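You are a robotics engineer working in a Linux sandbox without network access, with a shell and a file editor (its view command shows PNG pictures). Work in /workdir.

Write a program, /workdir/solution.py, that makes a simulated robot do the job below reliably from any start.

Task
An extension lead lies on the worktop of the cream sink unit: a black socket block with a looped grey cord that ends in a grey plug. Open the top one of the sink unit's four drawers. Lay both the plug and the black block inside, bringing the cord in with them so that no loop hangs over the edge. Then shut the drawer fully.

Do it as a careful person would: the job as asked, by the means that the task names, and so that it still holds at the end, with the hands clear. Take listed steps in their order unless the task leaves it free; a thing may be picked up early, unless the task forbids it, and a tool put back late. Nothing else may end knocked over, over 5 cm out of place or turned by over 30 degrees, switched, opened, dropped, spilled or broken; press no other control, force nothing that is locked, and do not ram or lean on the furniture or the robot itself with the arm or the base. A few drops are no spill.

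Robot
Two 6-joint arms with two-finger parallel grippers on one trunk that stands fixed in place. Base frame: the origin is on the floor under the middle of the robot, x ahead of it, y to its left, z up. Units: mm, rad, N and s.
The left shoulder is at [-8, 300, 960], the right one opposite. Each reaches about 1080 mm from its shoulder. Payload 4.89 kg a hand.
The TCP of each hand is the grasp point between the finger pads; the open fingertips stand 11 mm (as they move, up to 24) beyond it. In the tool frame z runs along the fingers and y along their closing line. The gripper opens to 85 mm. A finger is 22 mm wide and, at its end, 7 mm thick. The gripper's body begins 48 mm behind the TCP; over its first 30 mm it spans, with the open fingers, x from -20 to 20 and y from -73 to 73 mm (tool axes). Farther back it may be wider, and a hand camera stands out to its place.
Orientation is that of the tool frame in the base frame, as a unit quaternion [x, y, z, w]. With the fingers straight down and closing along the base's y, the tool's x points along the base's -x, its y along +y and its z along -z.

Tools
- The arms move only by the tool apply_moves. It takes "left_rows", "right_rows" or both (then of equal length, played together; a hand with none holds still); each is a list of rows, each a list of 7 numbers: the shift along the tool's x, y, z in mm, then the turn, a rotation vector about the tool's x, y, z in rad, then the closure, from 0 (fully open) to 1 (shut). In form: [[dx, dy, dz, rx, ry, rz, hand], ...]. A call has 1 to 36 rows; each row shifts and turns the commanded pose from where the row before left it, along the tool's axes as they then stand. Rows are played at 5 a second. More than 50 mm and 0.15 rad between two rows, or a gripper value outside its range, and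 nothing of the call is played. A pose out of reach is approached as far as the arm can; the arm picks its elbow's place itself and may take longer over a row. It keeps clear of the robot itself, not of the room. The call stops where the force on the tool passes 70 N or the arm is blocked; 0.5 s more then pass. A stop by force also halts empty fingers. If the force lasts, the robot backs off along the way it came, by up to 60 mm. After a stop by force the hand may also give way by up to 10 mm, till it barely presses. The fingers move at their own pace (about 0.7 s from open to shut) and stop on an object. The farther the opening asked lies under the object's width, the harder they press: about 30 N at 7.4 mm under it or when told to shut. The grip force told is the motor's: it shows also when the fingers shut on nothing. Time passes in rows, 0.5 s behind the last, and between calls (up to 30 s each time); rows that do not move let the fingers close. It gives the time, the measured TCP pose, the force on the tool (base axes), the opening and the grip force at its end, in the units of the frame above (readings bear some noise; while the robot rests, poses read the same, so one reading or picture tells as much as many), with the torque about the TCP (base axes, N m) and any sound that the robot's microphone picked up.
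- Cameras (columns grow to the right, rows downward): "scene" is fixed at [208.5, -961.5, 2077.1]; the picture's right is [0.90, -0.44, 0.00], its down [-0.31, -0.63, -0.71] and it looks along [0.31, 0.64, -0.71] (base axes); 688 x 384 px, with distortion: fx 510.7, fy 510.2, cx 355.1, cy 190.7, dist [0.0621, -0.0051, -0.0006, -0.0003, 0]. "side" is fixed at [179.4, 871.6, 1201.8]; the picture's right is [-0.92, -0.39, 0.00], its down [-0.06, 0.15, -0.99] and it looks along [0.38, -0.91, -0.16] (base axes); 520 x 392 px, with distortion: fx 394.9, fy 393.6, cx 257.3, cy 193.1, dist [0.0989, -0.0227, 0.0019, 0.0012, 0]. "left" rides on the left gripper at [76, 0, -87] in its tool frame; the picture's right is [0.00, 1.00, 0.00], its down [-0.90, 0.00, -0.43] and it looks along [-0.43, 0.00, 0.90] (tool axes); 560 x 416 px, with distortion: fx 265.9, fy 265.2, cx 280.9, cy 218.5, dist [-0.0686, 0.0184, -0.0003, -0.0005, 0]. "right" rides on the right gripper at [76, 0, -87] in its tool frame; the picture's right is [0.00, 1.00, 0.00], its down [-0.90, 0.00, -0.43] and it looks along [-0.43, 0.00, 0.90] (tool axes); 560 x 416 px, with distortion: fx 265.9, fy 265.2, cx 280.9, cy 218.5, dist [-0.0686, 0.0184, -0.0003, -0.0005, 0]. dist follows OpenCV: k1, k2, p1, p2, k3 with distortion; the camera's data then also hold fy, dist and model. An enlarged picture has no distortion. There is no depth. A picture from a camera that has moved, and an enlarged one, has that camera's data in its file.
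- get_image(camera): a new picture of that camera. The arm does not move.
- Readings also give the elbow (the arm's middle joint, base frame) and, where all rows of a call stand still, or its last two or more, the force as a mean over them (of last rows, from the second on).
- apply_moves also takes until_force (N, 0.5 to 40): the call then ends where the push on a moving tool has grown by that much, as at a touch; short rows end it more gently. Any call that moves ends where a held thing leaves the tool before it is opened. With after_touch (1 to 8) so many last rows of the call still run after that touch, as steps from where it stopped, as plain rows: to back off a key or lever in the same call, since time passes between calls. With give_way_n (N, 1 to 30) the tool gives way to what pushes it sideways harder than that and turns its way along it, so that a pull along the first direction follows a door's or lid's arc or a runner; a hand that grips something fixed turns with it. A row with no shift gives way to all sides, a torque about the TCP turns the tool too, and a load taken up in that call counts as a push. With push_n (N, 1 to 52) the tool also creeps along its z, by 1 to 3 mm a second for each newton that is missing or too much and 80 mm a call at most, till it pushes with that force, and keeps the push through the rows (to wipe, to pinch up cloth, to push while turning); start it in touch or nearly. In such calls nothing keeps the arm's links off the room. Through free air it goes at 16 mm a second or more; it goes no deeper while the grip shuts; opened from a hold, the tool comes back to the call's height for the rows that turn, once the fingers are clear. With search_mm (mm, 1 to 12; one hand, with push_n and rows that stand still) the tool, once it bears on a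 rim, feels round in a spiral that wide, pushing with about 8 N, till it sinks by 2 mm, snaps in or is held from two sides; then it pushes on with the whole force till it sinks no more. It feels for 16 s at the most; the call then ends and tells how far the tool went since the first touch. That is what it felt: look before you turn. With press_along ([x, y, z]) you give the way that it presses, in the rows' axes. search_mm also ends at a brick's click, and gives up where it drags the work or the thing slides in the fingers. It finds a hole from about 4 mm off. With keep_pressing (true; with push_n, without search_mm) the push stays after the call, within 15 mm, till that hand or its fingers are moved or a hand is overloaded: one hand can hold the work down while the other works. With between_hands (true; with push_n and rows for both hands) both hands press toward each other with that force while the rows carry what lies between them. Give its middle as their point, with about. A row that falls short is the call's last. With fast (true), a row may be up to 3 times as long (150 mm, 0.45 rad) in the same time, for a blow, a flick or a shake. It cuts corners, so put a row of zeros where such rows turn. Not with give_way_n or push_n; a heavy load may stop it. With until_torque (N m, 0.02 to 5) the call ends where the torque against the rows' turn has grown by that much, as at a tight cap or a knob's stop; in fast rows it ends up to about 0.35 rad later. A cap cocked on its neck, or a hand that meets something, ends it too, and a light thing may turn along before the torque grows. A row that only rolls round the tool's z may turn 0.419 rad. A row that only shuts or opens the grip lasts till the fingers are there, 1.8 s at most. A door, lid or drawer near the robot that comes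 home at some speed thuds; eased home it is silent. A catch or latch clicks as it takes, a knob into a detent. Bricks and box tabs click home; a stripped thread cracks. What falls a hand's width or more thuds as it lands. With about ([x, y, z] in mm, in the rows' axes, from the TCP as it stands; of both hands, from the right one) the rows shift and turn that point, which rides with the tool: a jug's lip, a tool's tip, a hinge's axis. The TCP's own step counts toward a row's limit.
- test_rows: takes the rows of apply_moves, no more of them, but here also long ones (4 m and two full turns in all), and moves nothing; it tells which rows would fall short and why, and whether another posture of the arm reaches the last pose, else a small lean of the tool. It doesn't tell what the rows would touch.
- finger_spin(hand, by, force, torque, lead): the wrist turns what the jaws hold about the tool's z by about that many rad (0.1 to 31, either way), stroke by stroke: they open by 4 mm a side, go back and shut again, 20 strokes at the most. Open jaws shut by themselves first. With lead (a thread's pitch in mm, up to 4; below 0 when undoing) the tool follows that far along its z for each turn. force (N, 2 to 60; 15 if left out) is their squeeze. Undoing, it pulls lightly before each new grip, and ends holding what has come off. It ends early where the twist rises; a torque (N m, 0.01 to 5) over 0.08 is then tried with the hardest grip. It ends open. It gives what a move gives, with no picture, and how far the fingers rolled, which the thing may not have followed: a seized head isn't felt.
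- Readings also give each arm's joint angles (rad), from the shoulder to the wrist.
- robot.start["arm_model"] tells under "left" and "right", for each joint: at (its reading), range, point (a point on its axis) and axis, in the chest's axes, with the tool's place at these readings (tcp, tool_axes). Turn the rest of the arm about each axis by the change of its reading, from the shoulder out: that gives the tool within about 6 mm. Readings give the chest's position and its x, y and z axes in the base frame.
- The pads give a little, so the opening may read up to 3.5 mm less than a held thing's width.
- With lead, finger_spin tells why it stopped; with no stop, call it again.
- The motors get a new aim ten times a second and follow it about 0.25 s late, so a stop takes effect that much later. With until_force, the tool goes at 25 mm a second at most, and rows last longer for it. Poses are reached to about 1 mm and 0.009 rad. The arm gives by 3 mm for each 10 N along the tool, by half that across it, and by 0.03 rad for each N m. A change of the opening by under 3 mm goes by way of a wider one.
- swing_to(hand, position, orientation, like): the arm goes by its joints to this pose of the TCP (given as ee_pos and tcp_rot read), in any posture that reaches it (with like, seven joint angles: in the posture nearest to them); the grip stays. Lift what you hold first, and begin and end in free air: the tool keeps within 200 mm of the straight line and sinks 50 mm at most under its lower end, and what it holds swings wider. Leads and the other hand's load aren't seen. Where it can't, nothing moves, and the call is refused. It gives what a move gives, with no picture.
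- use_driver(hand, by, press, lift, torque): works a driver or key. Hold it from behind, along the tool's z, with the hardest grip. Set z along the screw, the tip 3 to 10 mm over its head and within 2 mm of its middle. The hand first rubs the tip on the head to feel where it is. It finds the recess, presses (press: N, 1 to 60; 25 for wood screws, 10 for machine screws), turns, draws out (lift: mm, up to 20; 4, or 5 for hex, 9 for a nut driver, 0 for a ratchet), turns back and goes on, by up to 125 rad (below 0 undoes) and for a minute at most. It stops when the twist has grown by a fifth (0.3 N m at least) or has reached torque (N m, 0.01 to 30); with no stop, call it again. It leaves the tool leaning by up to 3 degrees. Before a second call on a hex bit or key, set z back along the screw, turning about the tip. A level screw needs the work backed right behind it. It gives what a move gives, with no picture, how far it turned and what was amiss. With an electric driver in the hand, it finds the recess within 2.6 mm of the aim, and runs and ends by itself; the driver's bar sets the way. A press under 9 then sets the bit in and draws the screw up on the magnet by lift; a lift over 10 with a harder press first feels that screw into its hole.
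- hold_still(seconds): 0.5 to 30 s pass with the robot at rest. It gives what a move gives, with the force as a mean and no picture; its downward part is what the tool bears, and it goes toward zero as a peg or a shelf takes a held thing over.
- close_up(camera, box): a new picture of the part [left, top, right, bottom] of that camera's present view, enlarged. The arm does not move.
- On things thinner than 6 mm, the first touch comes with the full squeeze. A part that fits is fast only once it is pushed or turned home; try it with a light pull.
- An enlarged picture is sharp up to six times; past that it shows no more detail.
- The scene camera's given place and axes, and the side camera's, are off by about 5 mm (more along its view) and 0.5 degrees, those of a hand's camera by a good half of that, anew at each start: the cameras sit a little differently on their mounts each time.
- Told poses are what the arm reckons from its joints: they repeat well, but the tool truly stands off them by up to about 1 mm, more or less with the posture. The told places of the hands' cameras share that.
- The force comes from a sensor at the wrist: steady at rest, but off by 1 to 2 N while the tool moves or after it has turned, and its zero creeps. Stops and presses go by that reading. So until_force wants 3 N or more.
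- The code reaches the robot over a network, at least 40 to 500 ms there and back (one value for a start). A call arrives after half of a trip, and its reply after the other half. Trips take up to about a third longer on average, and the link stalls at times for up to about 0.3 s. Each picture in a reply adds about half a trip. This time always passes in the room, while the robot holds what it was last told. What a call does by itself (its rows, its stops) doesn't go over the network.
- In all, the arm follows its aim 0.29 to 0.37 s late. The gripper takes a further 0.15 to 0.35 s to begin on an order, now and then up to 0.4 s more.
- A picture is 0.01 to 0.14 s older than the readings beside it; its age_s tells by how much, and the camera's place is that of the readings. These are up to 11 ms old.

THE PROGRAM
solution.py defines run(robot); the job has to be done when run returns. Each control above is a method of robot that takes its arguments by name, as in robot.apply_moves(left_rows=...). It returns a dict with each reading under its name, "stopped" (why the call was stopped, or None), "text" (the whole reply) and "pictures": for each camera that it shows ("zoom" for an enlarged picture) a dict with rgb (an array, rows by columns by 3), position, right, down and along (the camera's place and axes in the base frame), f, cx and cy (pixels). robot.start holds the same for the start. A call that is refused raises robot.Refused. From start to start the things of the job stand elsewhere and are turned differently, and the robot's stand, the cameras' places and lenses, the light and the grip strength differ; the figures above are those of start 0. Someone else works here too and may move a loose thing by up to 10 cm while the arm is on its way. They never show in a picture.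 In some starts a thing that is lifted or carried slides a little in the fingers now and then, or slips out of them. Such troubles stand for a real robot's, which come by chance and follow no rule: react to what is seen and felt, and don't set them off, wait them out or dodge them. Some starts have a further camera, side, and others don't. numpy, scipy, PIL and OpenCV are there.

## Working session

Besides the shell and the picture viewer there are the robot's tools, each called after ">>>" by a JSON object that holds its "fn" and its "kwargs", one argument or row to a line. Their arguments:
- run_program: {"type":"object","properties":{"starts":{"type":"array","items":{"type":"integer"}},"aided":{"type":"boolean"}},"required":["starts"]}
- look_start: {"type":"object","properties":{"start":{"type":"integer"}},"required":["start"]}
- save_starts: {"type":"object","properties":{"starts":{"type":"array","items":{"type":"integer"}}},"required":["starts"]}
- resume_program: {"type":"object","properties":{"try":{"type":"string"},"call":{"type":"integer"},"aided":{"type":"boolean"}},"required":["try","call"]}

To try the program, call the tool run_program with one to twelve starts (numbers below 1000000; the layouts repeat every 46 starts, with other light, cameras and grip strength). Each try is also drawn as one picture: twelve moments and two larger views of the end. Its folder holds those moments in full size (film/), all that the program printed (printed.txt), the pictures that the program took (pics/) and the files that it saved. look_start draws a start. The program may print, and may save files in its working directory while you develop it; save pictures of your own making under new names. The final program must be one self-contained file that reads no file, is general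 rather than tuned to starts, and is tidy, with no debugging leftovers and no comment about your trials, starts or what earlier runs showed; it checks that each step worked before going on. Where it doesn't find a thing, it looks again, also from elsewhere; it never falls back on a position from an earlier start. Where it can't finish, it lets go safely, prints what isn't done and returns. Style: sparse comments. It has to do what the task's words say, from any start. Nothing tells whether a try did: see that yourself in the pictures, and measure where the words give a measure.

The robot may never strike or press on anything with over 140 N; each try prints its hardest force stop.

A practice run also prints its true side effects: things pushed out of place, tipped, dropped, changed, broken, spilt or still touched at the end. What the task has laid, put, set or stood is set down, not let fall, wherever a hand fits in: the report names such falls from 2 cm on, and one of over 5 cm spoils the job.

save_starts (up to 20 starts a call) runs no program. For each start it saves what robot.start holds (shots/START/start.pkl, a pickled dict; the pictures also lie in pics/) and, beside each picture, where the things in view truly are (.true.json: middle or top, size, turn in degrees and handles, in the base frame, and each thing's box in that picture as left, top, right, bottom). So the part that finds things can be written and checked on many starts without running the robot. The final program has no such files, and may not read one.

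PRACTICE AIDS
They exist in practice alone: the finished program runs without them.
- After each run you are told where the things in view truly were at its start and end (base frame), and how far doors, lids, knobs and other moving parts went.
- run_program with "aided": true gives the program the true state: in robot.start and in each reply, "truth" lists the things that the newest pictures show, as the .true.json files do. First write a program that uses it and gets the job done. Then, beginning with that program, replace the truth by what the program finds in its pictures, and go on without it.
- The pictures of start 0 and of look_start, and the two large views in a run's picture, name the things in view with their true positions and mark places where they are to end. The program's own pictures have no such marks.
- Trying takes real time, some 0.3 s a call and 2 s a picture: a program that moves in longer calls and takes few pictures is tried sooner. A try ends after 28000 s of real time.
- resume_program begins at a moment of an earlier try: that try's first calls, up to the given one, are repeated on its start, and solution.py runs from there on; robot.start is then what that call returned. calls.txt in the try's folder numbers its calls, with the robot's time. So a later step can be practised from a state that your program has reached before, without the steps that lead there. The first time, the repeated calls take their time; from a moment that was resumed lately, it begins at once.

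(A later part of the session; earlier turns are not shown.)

```bash
cd /workdir; ls; ls dev; cat dev/a_head.py dev/b_pic.py
```

```text
dev
m.py
mont.py
pics
runs
shots
solution.py
start0
summ.py
v
a_head.py
b_pic.py
base.py
cal.pkl
e1.py
e2.py
kin.py
off.py
ortho.py
t1.py
t2.py
tl.py
"""Puts the extension lead into the top drawer of the sink unit and shuts the drawer.

Lengths are in mm. The unit's frame has its origin on the floor under the top handle's
middle, with u into the unit, v to the left and z up.
"""
import cv2
import numpy as np
from scipy import ndimage
from scipy.optimize import least_squares
from scipy.spatial import cKDTree
from scipy.spatial.transform import Rotation

HANDS = ("left", "right")
UP = np.array([0.0, 0.0, 1.0])

TOP_Z, TOP_FRONT, TOP_BACK, TOP_END = 910.0, 5.0, 627.0, -323.0
SINK_U, SINK_V = (97.0, 606.0), (462.0, 1020.0)
HANDLE_Z = 805.0


def unit(v):
    v = np.asarray(v, float)
    return v / max(np.linalg.norm(v), 1e-9)


def turn(axis, degrees):
    return Rotation.from_rotvec(unit(axis) * np.radians(degrees)).as_matrix()


def frame(z, y):
    z = unit(z)
    y = unit(y - z * np.dot(y, z))
    return np.column_stack([np.cross(y, z), y, z])


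def heading(degrees):
    return turn(UP, degrees)[:, 0]


def sample(image, px):
    px = np.asarray(px, np.float32)
    flat = px.reshape(-1, 2)
    pad = -len(flat) % 1024
    flat = np.vstack([flat, np.zeros((pad, 2), np.float32)]).reshape(-1, 1024, 2)
    out = cv2.remap(image, flat, None, cv2.INTER_LINEAR, borderMode=cv2.BORDER_REPLICATE)
    out = out.reshape((-1,) + image.shape[2:])[:px.size // 2]
    return out.reshape(px.shape[:-1] + image.shape[2:])


# ---------------------------------------------------------------- pictures

CAMERA_AT = np.array([76.3, 0.0, -86.5])
CAMERA_AXES = np.array([[0.0, 1.0, 0.0], [-0.9029, 0.0, -0.4299], [-0.4299, 0.0, 0.9029]])
FINGER_OUTLINE = np.array([(-0.33, 0.13), (-0.30, 0.30), (-0.40, 0.57), (-0.37, 0.62), (0.0, 0.62),
                           (0.0, 1.2), (-1.5, 1.2), (-1.5, 0.52), (-0.98, 0.43), (-0.76, 0.42),
                           (-0.55, 0.17), (-0.46, 0.13)])


class Picture:
    """A hand camera's picture; slack is the camera's offset on its mount (turn, shift)."""

    def __init__(self, data, hand, slack=np.zeros(6)):
        self.hand = hand
        self.rgb = np.asarray(data["rgb"])
        self.height, self.width = self.rgb.shape[:2]
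        self.focal = np.array([data["f"], data.get("fy", data["f"])], float)
        self.middle = np.array([data["cx"], data["cy"]], float)
        self.dist = np.array(data.get("dist", np.zeros(5)), float)
        axes = np.array([data["right"], data["down"], data["along"]], float)
        self.told = np.array(data["position"], float), Rotation.from_matrix(axes).as_matrix()
        self.correct(slack)
        self.grey = cv2.GaussianBlur(self.rgb.astype(np.float32).mean(2), (0, 0), 0.7)
        self.log = np.log(self.grey + 0.06 * np.percentile(self.grey, 90) + 1).astype(np.float32)
        self.free = np.ones(self.grey.shape, np.uint8)
        for side in (1, -1):
            outline = FINGER_OUTLINE * [side, 1]
            cv2.fillPoly(self.free, [np.round(self.pixel(outline)).astype(np.int32)], 0)

    def correct(self, slack):
        place, axes = self.told
        self.place = place + axes.T @ slack[3:]
        self.axes = Rotation.from_rotvec(slack[:3]).as_matrix() @ axes

    def pixel(self, xy):
        x, y = xy[..., 0], xy[..., 1]
        k1, k2, p1, p2 = self.dist[:4]
        r2 = np.minimum(x * x + y * y, 4.0)
        radial = 1 + k1 * r2 + k2 * r2 * r2
        bent = np.stack([x * radial + 2 * p1 * x * y + p2 * (r2 + 2 * x * x),
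                         y * radial + 2 * p2 * x * y + p1 * (r2 + 2 * y * y)], -1)
        return bent * self.focal + self.middle

    def depth(self, points):
        return (points - self.place) @ self.axes[2]

    def project(self, points):
        local = (points - self.place) @ self.axes.T
        return self.pixel(local[..., :2] / np.maximum(local[..., 2:], 1.0))

    def rays(self, px):
        matrix = np.array([[self.focal[0], 0, self.middle[0]], [0, self.focal[1], self.middle[1]], [0, 0, 1]])
        xy = cv2.undistortPoints(np.array(px, float).reshape(-1, 1, 2), matrix, self.dist).reshape(-1, 2)
        return np.column_stack([xy, np.ones(len(xy))]) @ self.axes

    def at_height(self, px, z):
        rays = self.rays(px)
        return self.place + rays * ((z - self.place[2]) / np.minimum(rays[:, 2:], -1e-3))

    def inside(self, px, margin=2):
        return ((px >= margin) & (px <= np.array([self.width, self.height]) - 1 - margin)).all(-1)

    def shows(self, px, margin=2):
        return self.inside(px, margin) & (sample(self.free, px) > 0)

    def edge_near(self, px, normals, reach):
        """Offset along each normal to the steepest rise in brightness, and that rise per pixel."""
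        steps = np.arange(-reach - 1.0, reach + 1.01, 0.5)
        along = normals[:, ::-1] * [1, -1]
        line = px[:, None] + steps[:, None] * normals[:, None]
        profile = sum(sample(self.grey, line + k * along[:, None]) for k in (-1, 0, 1)) / 3
        slope = profile[:, 2:] - profile[:, :-2]
        best = np.argmax(slope[:, 1:-1], 1) + 1
        rows = np.arange(len(px))
        a, b, c = (slope[rows, best + k] for k in (-1, 0, 1))
        shift = np.clip(0.5 * (a - c) / np.minimum(a - 2 * b + c, -1e-6), -0.5, 0.5)
        return steps[best + 1] + 0.5 * shift, b / (profile[rows, best + 1] + 5)


# ---------------------------------------------------------------- the sink unit

def edge_points(lines):
    """Points along lines (from, to, count, side) with steps along them and to their bright side."""
    points, ahead, bright = [], [], []
    for a, b, count, side in lines:
        a, b = np.array(a, float), np.array(b, float)
        points.append(np.linspace(a, b, count))
        ahead.append(np.tile(unit(b - a), (count, 1)))
        bright.append(np.tile(np.array(side, float), (count, 1)))
    return np.vstack(points), np.vstack(ahead), np.vstack(bright)


UNIT_LINES = [
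    ((TOP_FRONT, TOP_END + 20, TOP_Z), (TOP_FRONT, 900, TOP_Z), 60, (1, 0, 0)),
    ((TOP_FRONT + 20, TOP_END, TOP_Z), (TOP_BACK - 20, TOP_END, TOP_Z), 40, (0, 1, 0)),
    ((SINK_U[0] + 30, SINK_V[0], TOP_Z), (SINK_U[1] - 30, SINK_V[0], TOP_Z), 30, (0, -1, 0)),
    ((SINK_U[0], SINK_V[0] + 30, TOP_Z), (SINK_U[0], SINK_V[1] - 60, TOP_Z), 30, (-1, 0, 0)),
    ((SINK_U[1], SINK_V[0] + 30, TOP_Z), (SINK_U[1], SINK_V[1] - 60, TOP_Z), 20, (1, 0, 0)),
    ((TOP_BACK, TOP_END + 20, TOP_Z), (TOP_BACK, SINK_V[0] - 30, TOP_Z), 30, (-1, 0, 0)),
]
FINGER_LINES = [line for s in (1, -1) for line in (
    ((-11, 42.5 * s, -20), (-11, 42.5 * s, 4), 10, (-1, -s, 0)),
    ((-6, 42.5 * s, 11), (5, 42.5 * s, 11), 6, (0, -s, 1)),
    ((9.8, 44.5 * s, 9.8), (9.8, 47.5 * s, 9.8), 4, (1, 0, 1)))]


class Unit:
    def __init__(self, x, y, yaw):
        self.pose = np.array([x, y, yaw], float)
        self.origin = np.array([x, y, 0.0])
        self.axes = turn(UP, yaw)
        self.u, self.v = self.axes[:, 0], self.axes[:, 1]

    def to_base(self, uvz):
        return self.origin + np.asarray(uvz, float) @ self.axes.T

    def from_base(self, points):
        return (np.asarray(points, float) - self.origin) @ self.axes


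def search_unit(pictures):
    """The unit's pose at which the worktop's and the sink's edges fit the pictures best."""
    cell, size = 5.0, 480
    middle = np.array([800.0, 0.0])
    offsets = (np.arange(size) - size / 2) * cell
    x, y = np.meshgrid(offsets + middle[0], offsets + middle[1])
    plane = np.stack([x, y, np.full_like(x, TOP_Z)], -1)
    slopes, seen = np.zeros((size, size, 2), np.float32), np.zeros((size, size), np.float32)
    for picture in pictures:
        px = picture.project(plane)
        valid = cv2.erode(picture.shows(px).astype(np.uint8), np.ones((7, 7)))
        view = cv2.GaussianBlur(sample(picture.log, px), (0, 0), 1.2)
        slope = np.stack(np.gradient(view)[::-1], -1)
        slopes += slope / (np.linalg.norm(slope, axis=2, keepdims=True) + 0.04) * valid[..., None]
        seen += valid
    slopes /= np.maximum(seen, 1)[..., None]
    points, _, bright = edge_points([(a, b, int(np.linalg.norm(np.subtract(a, b)) / cell), side)
                                     for a, b, _, side in UNIT_LINES])
    best = (-np.inf, None)
    for yaw in np.arange(-80, 80.1, 1.25):
        axes = turn(UP, yaw)[:2, :2]
        cells = np.round(points[:, :2] @ axes.T / cell).astype(int) + size // 2
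        normals = bright[:, :2] @ axes.T
        score = 0
        for k in (0, 1):
            kernel = np.zeros((size + 1, size + 1), np.float32)
            np.add.at(kernel, (cells[:, 1], cells[:, 0]), normals[:, k])
            score = score + cv2.filter2D(slopes[..., k], -1, kernel, borderType=cv2.BORDER_CONSTANT)
        cell_at = np.unravel_index(np.argmax(score), score.shape)
        if score[cell_at] > best[0]:
            best = (score[cell_at], Unit(x[cell_at], y[cell_at], yaw))
    return best[1]


def fit_unit(pictures, guess, slack):
    """Refines the unit's pose and both cameras' slack on the unit's and the open fingers' edges."""
    unit_edges, finger_edges = edge_points(UNIT_LINES), edge_points(FINGER_LINES)
    spread = np.tile([0.005] * 3 + [3.0] * 3, 2)

    def projected(values, picture, on_fingers, points):
        own = values[3:9] if picture.hand == "left" else values[9:]
        picture.correct(own)
        if on_fingers:
            place, axes = picture.told
            return picture.project(place + (points - CAMERA_AT) @ CAMERA_AXES.T @ axes)
        return picture.project(Unit(*values[:3]).to_base(points))

    def misfit(values, matches):
        gaps = [((projected(values, picture, on_fingers, points) - found) * normals).sum(1) * weight
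                for picture, on_fingers, points, found, normals, weight in matches]
        gaps = np.concatenate(gaps)
        return np.concatenate([gaps / (1 + gaps ** 2) ** 0.375, 2 * values[3:] / spread])

    values = np.concatenate([guess.pose, slack["left"], slack["right"]])
    for reach in (10, 6, 3, 2):
        matches, expected = [], 0
        for picture in pictures:
            for on_fingers, (points, ahead, bright) in ((False, unit_edges), (True, finger_edges)):
                px, on, off = (projected(values, picture, on_fingers, p)
                               for p in (points, points + ahead, points + bright))
                normals = (on - px)[:, ::-1] * [1, -1]
                normals *= np.sign((normals * (off - px)).sum(1, keepdims=True))
                normals /= np.linalg.norm(normals, axis=1, keepdims=True) + 1e-9
                offset, rise = picture.edge_near(px, normals, reach * (1.5 if on_fingers else 1))
                shown = picture.inside(px, 8) if on_fingers else picture.shows(px, 8)
                good = shown & (rise > 0.025)
                expected += shown.sum()
                if good.any():
                    weight = np.minimum(rise[good] / 0.08, 1)
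                    matches.append((picture, on_fingers, points[good],
                                    (px + offset[:, None] * normals)[good], normals[good], weight))
        if not matches:
            return guess, slack, 0.0
        fit = least_squares(misfit, values, x_scale=np.r_[3, 3, 0.3, spread], args=(matches,), max_nfev=15)
        values = fit.x
    share = (np.abs(misfit(values, matches)[:-12]) < 0.7).sum() / max(expected, 1)
    fit_unit.debug = values, matches, projected
    return Unit(*values[:3]), {"left": values[3:9], "right": values[9:]}, share
```

```bash
cd /workdir; cat dev/base.py dev/kin.py dev/e2.py; cat dev/t1.py dev/off.py dev/ortho.py dev/tl.py; cat mont.py m.py
```

```text
import time
import numpy as np
import cv2
from scipy.spatial.transform import Rotation as Rot

def unit(v):
    v=np.asarray(v,float); return v/np.linalg.norm(v)
def frame(z,y):
    z=unit(z); y=np.asarray(y,float); y=unit(y-z*(y@z)); return np.c_[np.cross(y,z),y,z]
DOWN=frame([0,0,-1],[0,1,0])
def rz(a): return Rot.from_euler('z',a,degrees=True).as_matrix()
def ry(a): return Rot.from_euler('y',a,degrees=True).as_matrix()
def rx(a): return Rot.from_euler('x',a,degrees=True).as_matrix()

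class Bot:
    def __init__(s,robot):
        s.r=robot; s.last=dict(robot.start)
        s.grip={h:(0.0 if robot.start[h+'_finger_gap']>80 else 1.0) for h in ('left','right')}
    def pose(s,h):
        return np.array(s.last[h+'_ee_pos'],float),Rot.from_quat(s.last[h+'_tcp_rot']).as_matrix()
    def rows(s,h,way,step=40,n=None):
        p,R=s.pose(h); out=[]
        for q,Q in way:
            q=np.asarray(q,float); Q=R if Q is None else Q
            rv=Rot.from_matrix(R.T@Q).as_rotvec()
            k=n or max(1,int(np.ceil(max(np.linalg.norm(q-p)/step,np.linalg.norm(rv)/0.12))))
            d=(q-p)/k
            for i in range(k):
                out.append([*(R.T@d),*(rv/k),s.grip[h]]); R=R@Rot.from_rotvec(rv/k).as_matrix()
            p=q
        return [[float(x) for x in r] for r in out]
    def play(s,left=None,right=None,**kw):
        n=max(len(left or []),len(right or []))
        for i in range(0,n,36):
            a={}
            for h,r in (('left',left),('right',right)):
                if r: a[h+'_rows']=(r+[[0]*6+[s.grip[h]]]*(n-len(r)))[i:i+36]
            t=time.time()
            o=s.r.apply_moves(**a,**kw); s.last.update(o)
            print('t',o['t'],'real %.1f'%(time.time()-t),o['stopped'],*[(h[0],o.get(h+'_ee_pos'),o.get(h+'_contact_force'),o.get(h+'_finger_gap')) for h in ('left','right') if h+'_rows' in a],list(o.get('pictures',{})))
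            if o['stopped']: break
        return o
    def go(s,h,p,R=None,step=40,**kw):
        return s.play(**{h:s.rows(h,[(p,R)],step)},**kw)
    def go2(s,l,r,step=40,**kw):
        n=max(len(s.rows('left',[l],step)),len(s.rows('right',[r],step)))
        return s.play(left=s.rows('left',[l],step,n),right=s.rows('right',[r],step,n),**kw)
    def hand(s,h,g):
        s.grip[h]=g; return s.play(**{h:[[0]*6+[g]]*2})
    def pic(s,c):
        t=time.time(); o=s.r.get_image(camera=c); print('pic',c,time.time()-t); return o['pictures'][c]
    def zoom(s,c,box):
        return s.r.close_up(camera=c,box=box)['pictures']['zoom']
    def truth(s,name):
        for t in s.last['truth']:
            if name in t['name']: return t

def open_drawer(b,travel):
    H=np.array(b.truth('drawer')['handles'][0])
    R=ry(-70)@DOWN@rz(90)
    b.grip['right']=0.55
    b.play(right=b.rows('right',[(H+[-200,0,200],ry(-45)@DOWN@rz(90)),(H-R[:,2]*60,R),(H-R[:,2]*10,R),(H,R)]))
    b.hand('right',1)
    R2=ry(-40)@DOWN@rz(90)
    b.play(right=b.rows('right',[(H-[60,0,0],R),(H-[160,0,0],R2),(H-[travel,0,0],R2)],20))
    b.hand('right',0.55)
    p,_=b.pose('right')
    b.go('right',p-R2[:,2]*50,R2)
    b.grip['right']=0
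    b.go('right',[400,-239,1150],DOWN)
    return H
def grasp_rot(h,P,close,tilt):
    base=np.array([60,420 if h=='left' else -420,0.]); r=unit((P-base)*[1,1,0])
    z=r*np.sin(np.radians(tilt))+np.array([0,0,-1])*np.cos(np.radians(tilt))
    y=np.array([np.cos(np.radians(close)),np.sin(np.radians(close)),0])
    if y[1]<0: y=-y
    return frame(z,y)
SIDE={'left':-1.0,'right':1.0}
def ik(h,p,R):
    m=np.array([1,SIDE[h],1.]); z=R[:,2]*m; x=R[:,0]*m
    S=np.array([60,-420,960.]); W=np.asarray(p)*m-242*z-S
    rho=np.hypot(W[0],W[1])
    if rho<150: return None
    q0=np.arctan2(W[1],W[0])-np.arcsin(134/rho)
    r=np.array([np.cos(q0),np.sin(q0),0]); n=np.array([-r[1],r[0],0])
    a=np.cross(z,n); s5=np.linalg.norm(a); a=a/max(s5,1e-9)
    P=W-100*a; u,v=P@r,P[2]; d=np.hypot(u,v)
    c=(d*d-425**2-392**2)/(2*425*392)
    if abs(c)>1: return None
    q3=np.arccos(c); q1=np.arctan2(u,v)-np.arctan2(392*np.sin(q3),425+392*c)
    phi=np.arctan2(a@r,a[2]); q4=q1+q3+np.pi/2-phi
    q5=np.arctan2(s5,z@n); q6=np.arctan2(np.cross(-a,x)@z,-a@x)
    return np.array([q0,q1,q3,q4,q5,q6]),d
import json
def proj0(p,P):
    d=np.asarray(P)-p['position']; z=d@p['along']
    return np.array([d@p['right']/z*p['f']+p['cx'],d@p['down']/z*p['f']+p['cy']])
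def run(robot):
    b=Bot(robot)
    D=b.truth('drawer'); H=np.array(D['handles'][0])*[1,1,0]; u=-unit(D['axis']); F=np.c_[u,np.cross([0,0,1],u),[0,0,1]]
    T={t['name']:t for t in robot.start['truth']}
    def upd(o):
        for t in o.get('truth',[]): T[t['name']]=t
    def pic(h):
        o=robot.get_image(camera=h); upd(o); return o['pictures'][h]
    b.go2(([520,230,1330],ry(-8)@DOWN),([520,-230,1330],ry(-8)@DOWN))
    pic('left');pic('right')
    for (uu,z,tilt,vl,vr) in ((10,1300,12,330,-90),(190,1230,12,270,-50)):
        L=[]
        for h,v in (('left',vl),('right',vr)):
            for k in range(0,500,20):
                p=H+F@[uu-k,v,z]; R=F@ry(-tilt-k*0.12)@DOWN
                s=ik(h,p,R)
                if s and s[1]<795: break
            L.append((p,R))
        b.go2(*L)
        for h,name in (('left','extension block'),('right','extension plug')):
            p=pic(h)
            if name in T:
                c=proj0(p,T[name]['centre']); w=140 if h=='left' else 100
                x=int(np.clip(c[0],w,560-w)); y=int(np.clip(c[1],w*.75,416-w*.75))
                b.zoom(h,[x-w,int(y-w*.742),x+w,int(y+w*.742)])
    json.dump(T,open('truth.json','w'))
from off import *
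exec(src('a_head','b_pic'))
np.set_printoptions(precision=2,suppress=True,linewidth=200)
res={};E=[];RES={}
for i in range(46):
    T,P=survey(i); H,F=unitframe(T); yaw=np.degrees(np.arctan2(F[1,0],F[0,0]))
    pics=[Picture(p,n) for n,p in P[4:] if n in HANDS]
    t=time.time(); U0=search_unit(pics[:2]); t1=time.time()-t
    z={h:np.zeros(6) for h in HANDS}
    U1,s,sh1=fit_unit(pics[:2],U0,z)
    U,s,sh=fit_unit(pics,U1,s)
    e=lambda U:np.r_[(F.T@(U.origin-H))[:2],U.pose[2]-yaw]
    if i<8 or np.abs(e(U0)).max()>15 or sh<0.6: print(i,e(U0),e(U1),e(U),'%.2f %.2f t%.1f %.1f'%(sh1,sh,t1,time.time()-t),s['left'][3:],s['right'][3:])
    E.append(np.r_[e(U1),e(U),np.degrees(s['left'][:3]),s['left'][3:],np.degrees(s['right'][:3]),s['right'][3:]]); res[i]=(U.pose,s)
    values,matches,projected=fit_unit.debug
    for pic,onf,pts,found,nor,w in matches:
        r=((found-projected(values,pic,onf,pts))*nor).sum(1)
        for k,(a,b,c,sd) in enumerate(FINGER_LINES if onf else UNIT_LINES):
            a=np.array(a);d=unit(np.array(b)-a); m=np.linalg.norm(np.cross(pts-a,d),axis=1)<0.1
            if m.sum()>2: RES.setdefault((onf,k),[]).append(np.median(r[m]))
E=np.array(E);print(E.mean(0));print(E.std(0))
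for k in sorted(RES): print(k,len(RES[k]),'%.2f %.2f'%(np.mean(RES[k]),np.std(RES[k])))
pickle.dump(res,open('cal.pkl','wb'))
import glob,json,time,sys,pickle,os
import tl
from ortho import survey,unitframe,mont
def src(*names):
    return ''.join(open('/workdir/dev/'+n+'.py').read() for n in names)
from tl import *
import glob,sys
sys.path.insert(0,'/workdir')
from mont import mont
def unitframe(T):
    D=T['top sink unit drawer']; H=np.array(D['handles'][0])*[1,1,0]; u=-np.array(D['axis']); u/=np.linalg.norm(u)
    return H,np.c_[u,np.cross([0,0,1],u),[0,0,1]]
def survey(i):
    d=sorted(glob.glob(f'/workdir/runs/0[01][0-9]_start{i}/truth.json'))[0][:-10]
    T=json.load(open(d+'truth.json'))
    P=[(f[-9:-4].strip('_'),load(f)) for f in sorted(glob.glob(d+'pics/*.png'))]
    return T,P
def ortho(p,H,F,z,ur=(-60,640),vr=(-380,700),res=1.5):
    U,V=np.meshgrid(np.arange(ur[1],ur[0],-res),np.arange(vr[1],vr[0],-res),indexing='ij')
    P=H+np.stack([U,V,np.full_like(U,z)],-1)@F.T
    uv=proj(p,P).astype(np.float32)
    return cv2.remap(p['rgb'],uv[...,0],uv[...,1],cv2.INTER_LINEAR)
if __name__=='__main__':
    ims=[]
    for i in map(int,sys.argv[1:]):
        T,P=survey(i); H,F=unitframe(T)
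        L=[p for n,p in P if n=="left"][-2]; R=[p for n,p in P if n=="right"][-2]
        a=ortho(L,H,F,914,(-40,560),(-350,640),2.5).astype(float); b=ortho(R,H,F,914,(-40,560),(-350,640),2.5).astype(float)
        a*=180/np.percentile(a,80); b*=180/np.percentile(b,80)
        a[:,245:]=b[:,245:]; a=np.clip(a,0,255).astype(np.uint8)
        cv2.putText(a,str(i),(5,25),0,0.8,(255,255,0),2); ims.append(a)
    mont(ims,5,'/workdir/v/m.png')
import json,cv2,numpy as np
def load(f):
    f=f.replace('.png','')
    d=json.load(open(f+'.json'))
    for k in('position','right','down','along','dist'):
        if k in d: d[k]=np.array(d[k],float)
    d['rgb']=cv2.imread(f+'.png')[:,:,::-1].copy()
    return d
def KD(p): return np.array([[p['f'],0,p['cx']],[0,p.get('fy',p['f']),p['cy']],[0,0,1.]]),np.array(p.get('dist',np.zeros(5)),float)
def ray(p,uv):
    K,D=KD(p); n=cv2.undistortPoints(np.array(uv,float).reshape(-1,1,2),K,D).reshape(-1,2)
    return n[:,:1]*p['right']+n[:,1:]*p['down']+p['along']
def onz(p,uv,z,ax=2):
    r=ray(p,uv); return p['position']+r*((z-p['position'][ax])/r[:,ax:ax+1])
def proj(p,P):
    P=np.asarray(P,float); d=P-p['position']; z=d@p['along']; x=d@p['right']/z; y=d@p['down']/z
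    K,D=KD(p); r2=x*x+y*y; k=1+D[0]*r2+D[1]*r2*r2
    xd=x*k+2*D[2]*x*y+D[3]*(r2+2*x*x); yd=y*k+D[2]*(r2+2*y*y)+2*D[3]*x*y
    return np.stack([xd*K[0,0]+K[0,2],yd*K[1,1]+K[1,2]],-1)
def tri(*a):
    A=np.zeros((3,3));b=np.zeros(3)
    for p,uv in a:
        r=ray(p,[uv])[0]; r/=np.linalg.norm(r); M=np.eye(3)-np.outer(r,r); A+=M;b+=M@p['position']
    return np.linalg.solve(A,b).round(1)
import pickle,sys,cv2,numpy as np
def mont(ims,cols,out,w=None):
    h=max(i.shape[0] for i in ims); W=max(i.shape[1] for i in ims)
    rows=(len(ims)+cols-1)//cols
    M=np.zeros((rows*h,cols*W,3),np.uint8)
    for k,i in enumerate(ims):
        M[k//cols*h:k//cols*h+i.shape[0],k%cols*W:k%cols*W+i.shape[1]]=i
    if w: M=cv2.resize(M,(w,int(M.shape[0]*w/M.shape[1])),interpolation=cv2.INTER_AREA)
    cv2.imwrite(out,M[:,:,::-1])
if __name__=='__main__':
    cam=sys.argv[1]; ims=[]
    for i in range(int(sys.argv[2]),int(sys.argv[3])):
        s=pickle.load(open(f'shots/{i}/start.pkl','rb'))
        im=s['pictures'][cam]['rgb'].copy()
        cv2.putText(im,str(i),(5,25),0,0.8,(255,255,0),2); ims.append(im)
    mont(ims,3,sys.argv[4])
import sys,cv2,numpy as np,os
from mont import mont
cols=int(sys.argv[1]); ims=[]
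for f in sys.argv[2:]:
    im=cv2.imread(f)[:,:,::-1].copy(); cv2.putText(im,os.path.basename(f)[:-4],(5,18),0,0.55,(255,255,0),1); ims.append(im)
mont(ims,cols,'/workdir/v/m.png')
```

```bash
cd /workdir/dev; sed -i 's/^TOP_Z, TOP_FRONT, TOP_BACK, TOP_END = .*/TOP_Z, TOP_FRONT, TOP_BACK, TOP_END = 910.0, -5.0, 615.0, -321.0/; s/^SINK_U, SINK_V = .*/SINK_U, SINK_V = (87.0, 597.0), (457.5, 999.0)/' a_head.py; time python3 t1.py
```

```text
0 [10. -1.  0.] [ 2.04 -0.   -0.11] [2.68 0.62 0.02] 0.99 0.93 t7.8 8.5 [ 0.1  -3.48  5.35] [-2.42 -2.51  3.17]
1 [ 0. -6.  0.] [ 0.84 -0.68 -0.02] [ 1.55 -0.36  0.1 ] 0.95 0.93 t6.2 6.9 [-0.43 -1.33  5.9 ] [ 1.52 -1.3  -0.53]
2 [-5. -6.  0.] [ 2.09 -0.34 -0.12] [ 2.59 -0.   -0.02] 0.96 0.93 t6.9 7.6 [1.21 0.47 5.37] [2.22 0.29 1.5 ]
3 [ 0. -1.  0.] [ 1.73 -0.48  0.05] [ 1.57 -0.4   0.12] 0.94 0.89 t7.8 8.8 [-1.46  0.06  5.45] [-0.54  1.11  1.56]
4 [ 2.83 -2.83  0.  ] [2.63 0.85 0.01] [3.07 0.24 0.07] 0.91 0.92 t7.7 8.5 [ 1.56  0.67 -0.37] [-0.02  2.4   2.68]
5 [ 0. -1.  0.] [ 2.62 -1.11 -0.12] [ 2.49 -0.79 -0.  ] 0.99 0.90 t7.2 8.0 [0.2  0.62 1.21] [-1.78  0.13 -0.62]
6 [ 5. -1.  0.] [ 2.02 -1.29 -0.22] [ 2.81 -0.8  -0.03] 0.96 0.93 t5.6 6.2 [-2.73  1.08 -4.2 ] [-1.91 -2.04  0.68]
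7 [ 0. -6.  0.] [ 1.7  -1.59 -0.09] [ 2.09 -0.55  0.02] 0.92 0.89 t5.6 6.1 [0.48 0.09 2.87] [-2.16  2.89  3.94]
[ 1.17 -0.59 -0.02  1.9  -0.16  0.05  0.04 -0.01  0.05  0.08  0.07  1.07  0.09 -0.06  0.   -0.09  0.1   0.31]
[2.43 0.76 0.11 0.93 0.56 0.06 0.16 0.18 0.17 1.66 1.84 3.38 0.17 0.16 0.13 1.77 1.62 3.31]
(False, 0) 184 -0.11 0.74
(False, 1) 276 -0.05 0.19
(False, 2) 273 -0.05 0.13
(False, 3) 151 0.12 0.31
(False, 4) 235 0.01 0.26
(False, 5) 275 0.09 0.17
(True, 0) 276 -0.20 0.07
(True, 1) 276 0.33 0.21
(True, 2) 276 -0.40 0.28
(True, 3) 276 -0.17 0.06
(True, 4) 276 0.25 0.19
(True, 5) 276 -0.40 0.28
real	5m8.733s
user	5m34.394s
sys	0m1.032s
```

```bash
cd /workdir/dev; python3 ortho.py 0 1 2 3 4 5 6 7 8 9 10 11 12 13 14 15 16 17 18 19 20 21 22 23 24; cp ../v/m.png ../v/o1.png; python3 ortho.py 25 26 27 28 29 30 31 32 33 34 35 36 37 38 39 40 41 42 43 44 45; cp ../v/m.png ../v/o2.png
```

```text
(no output)
```

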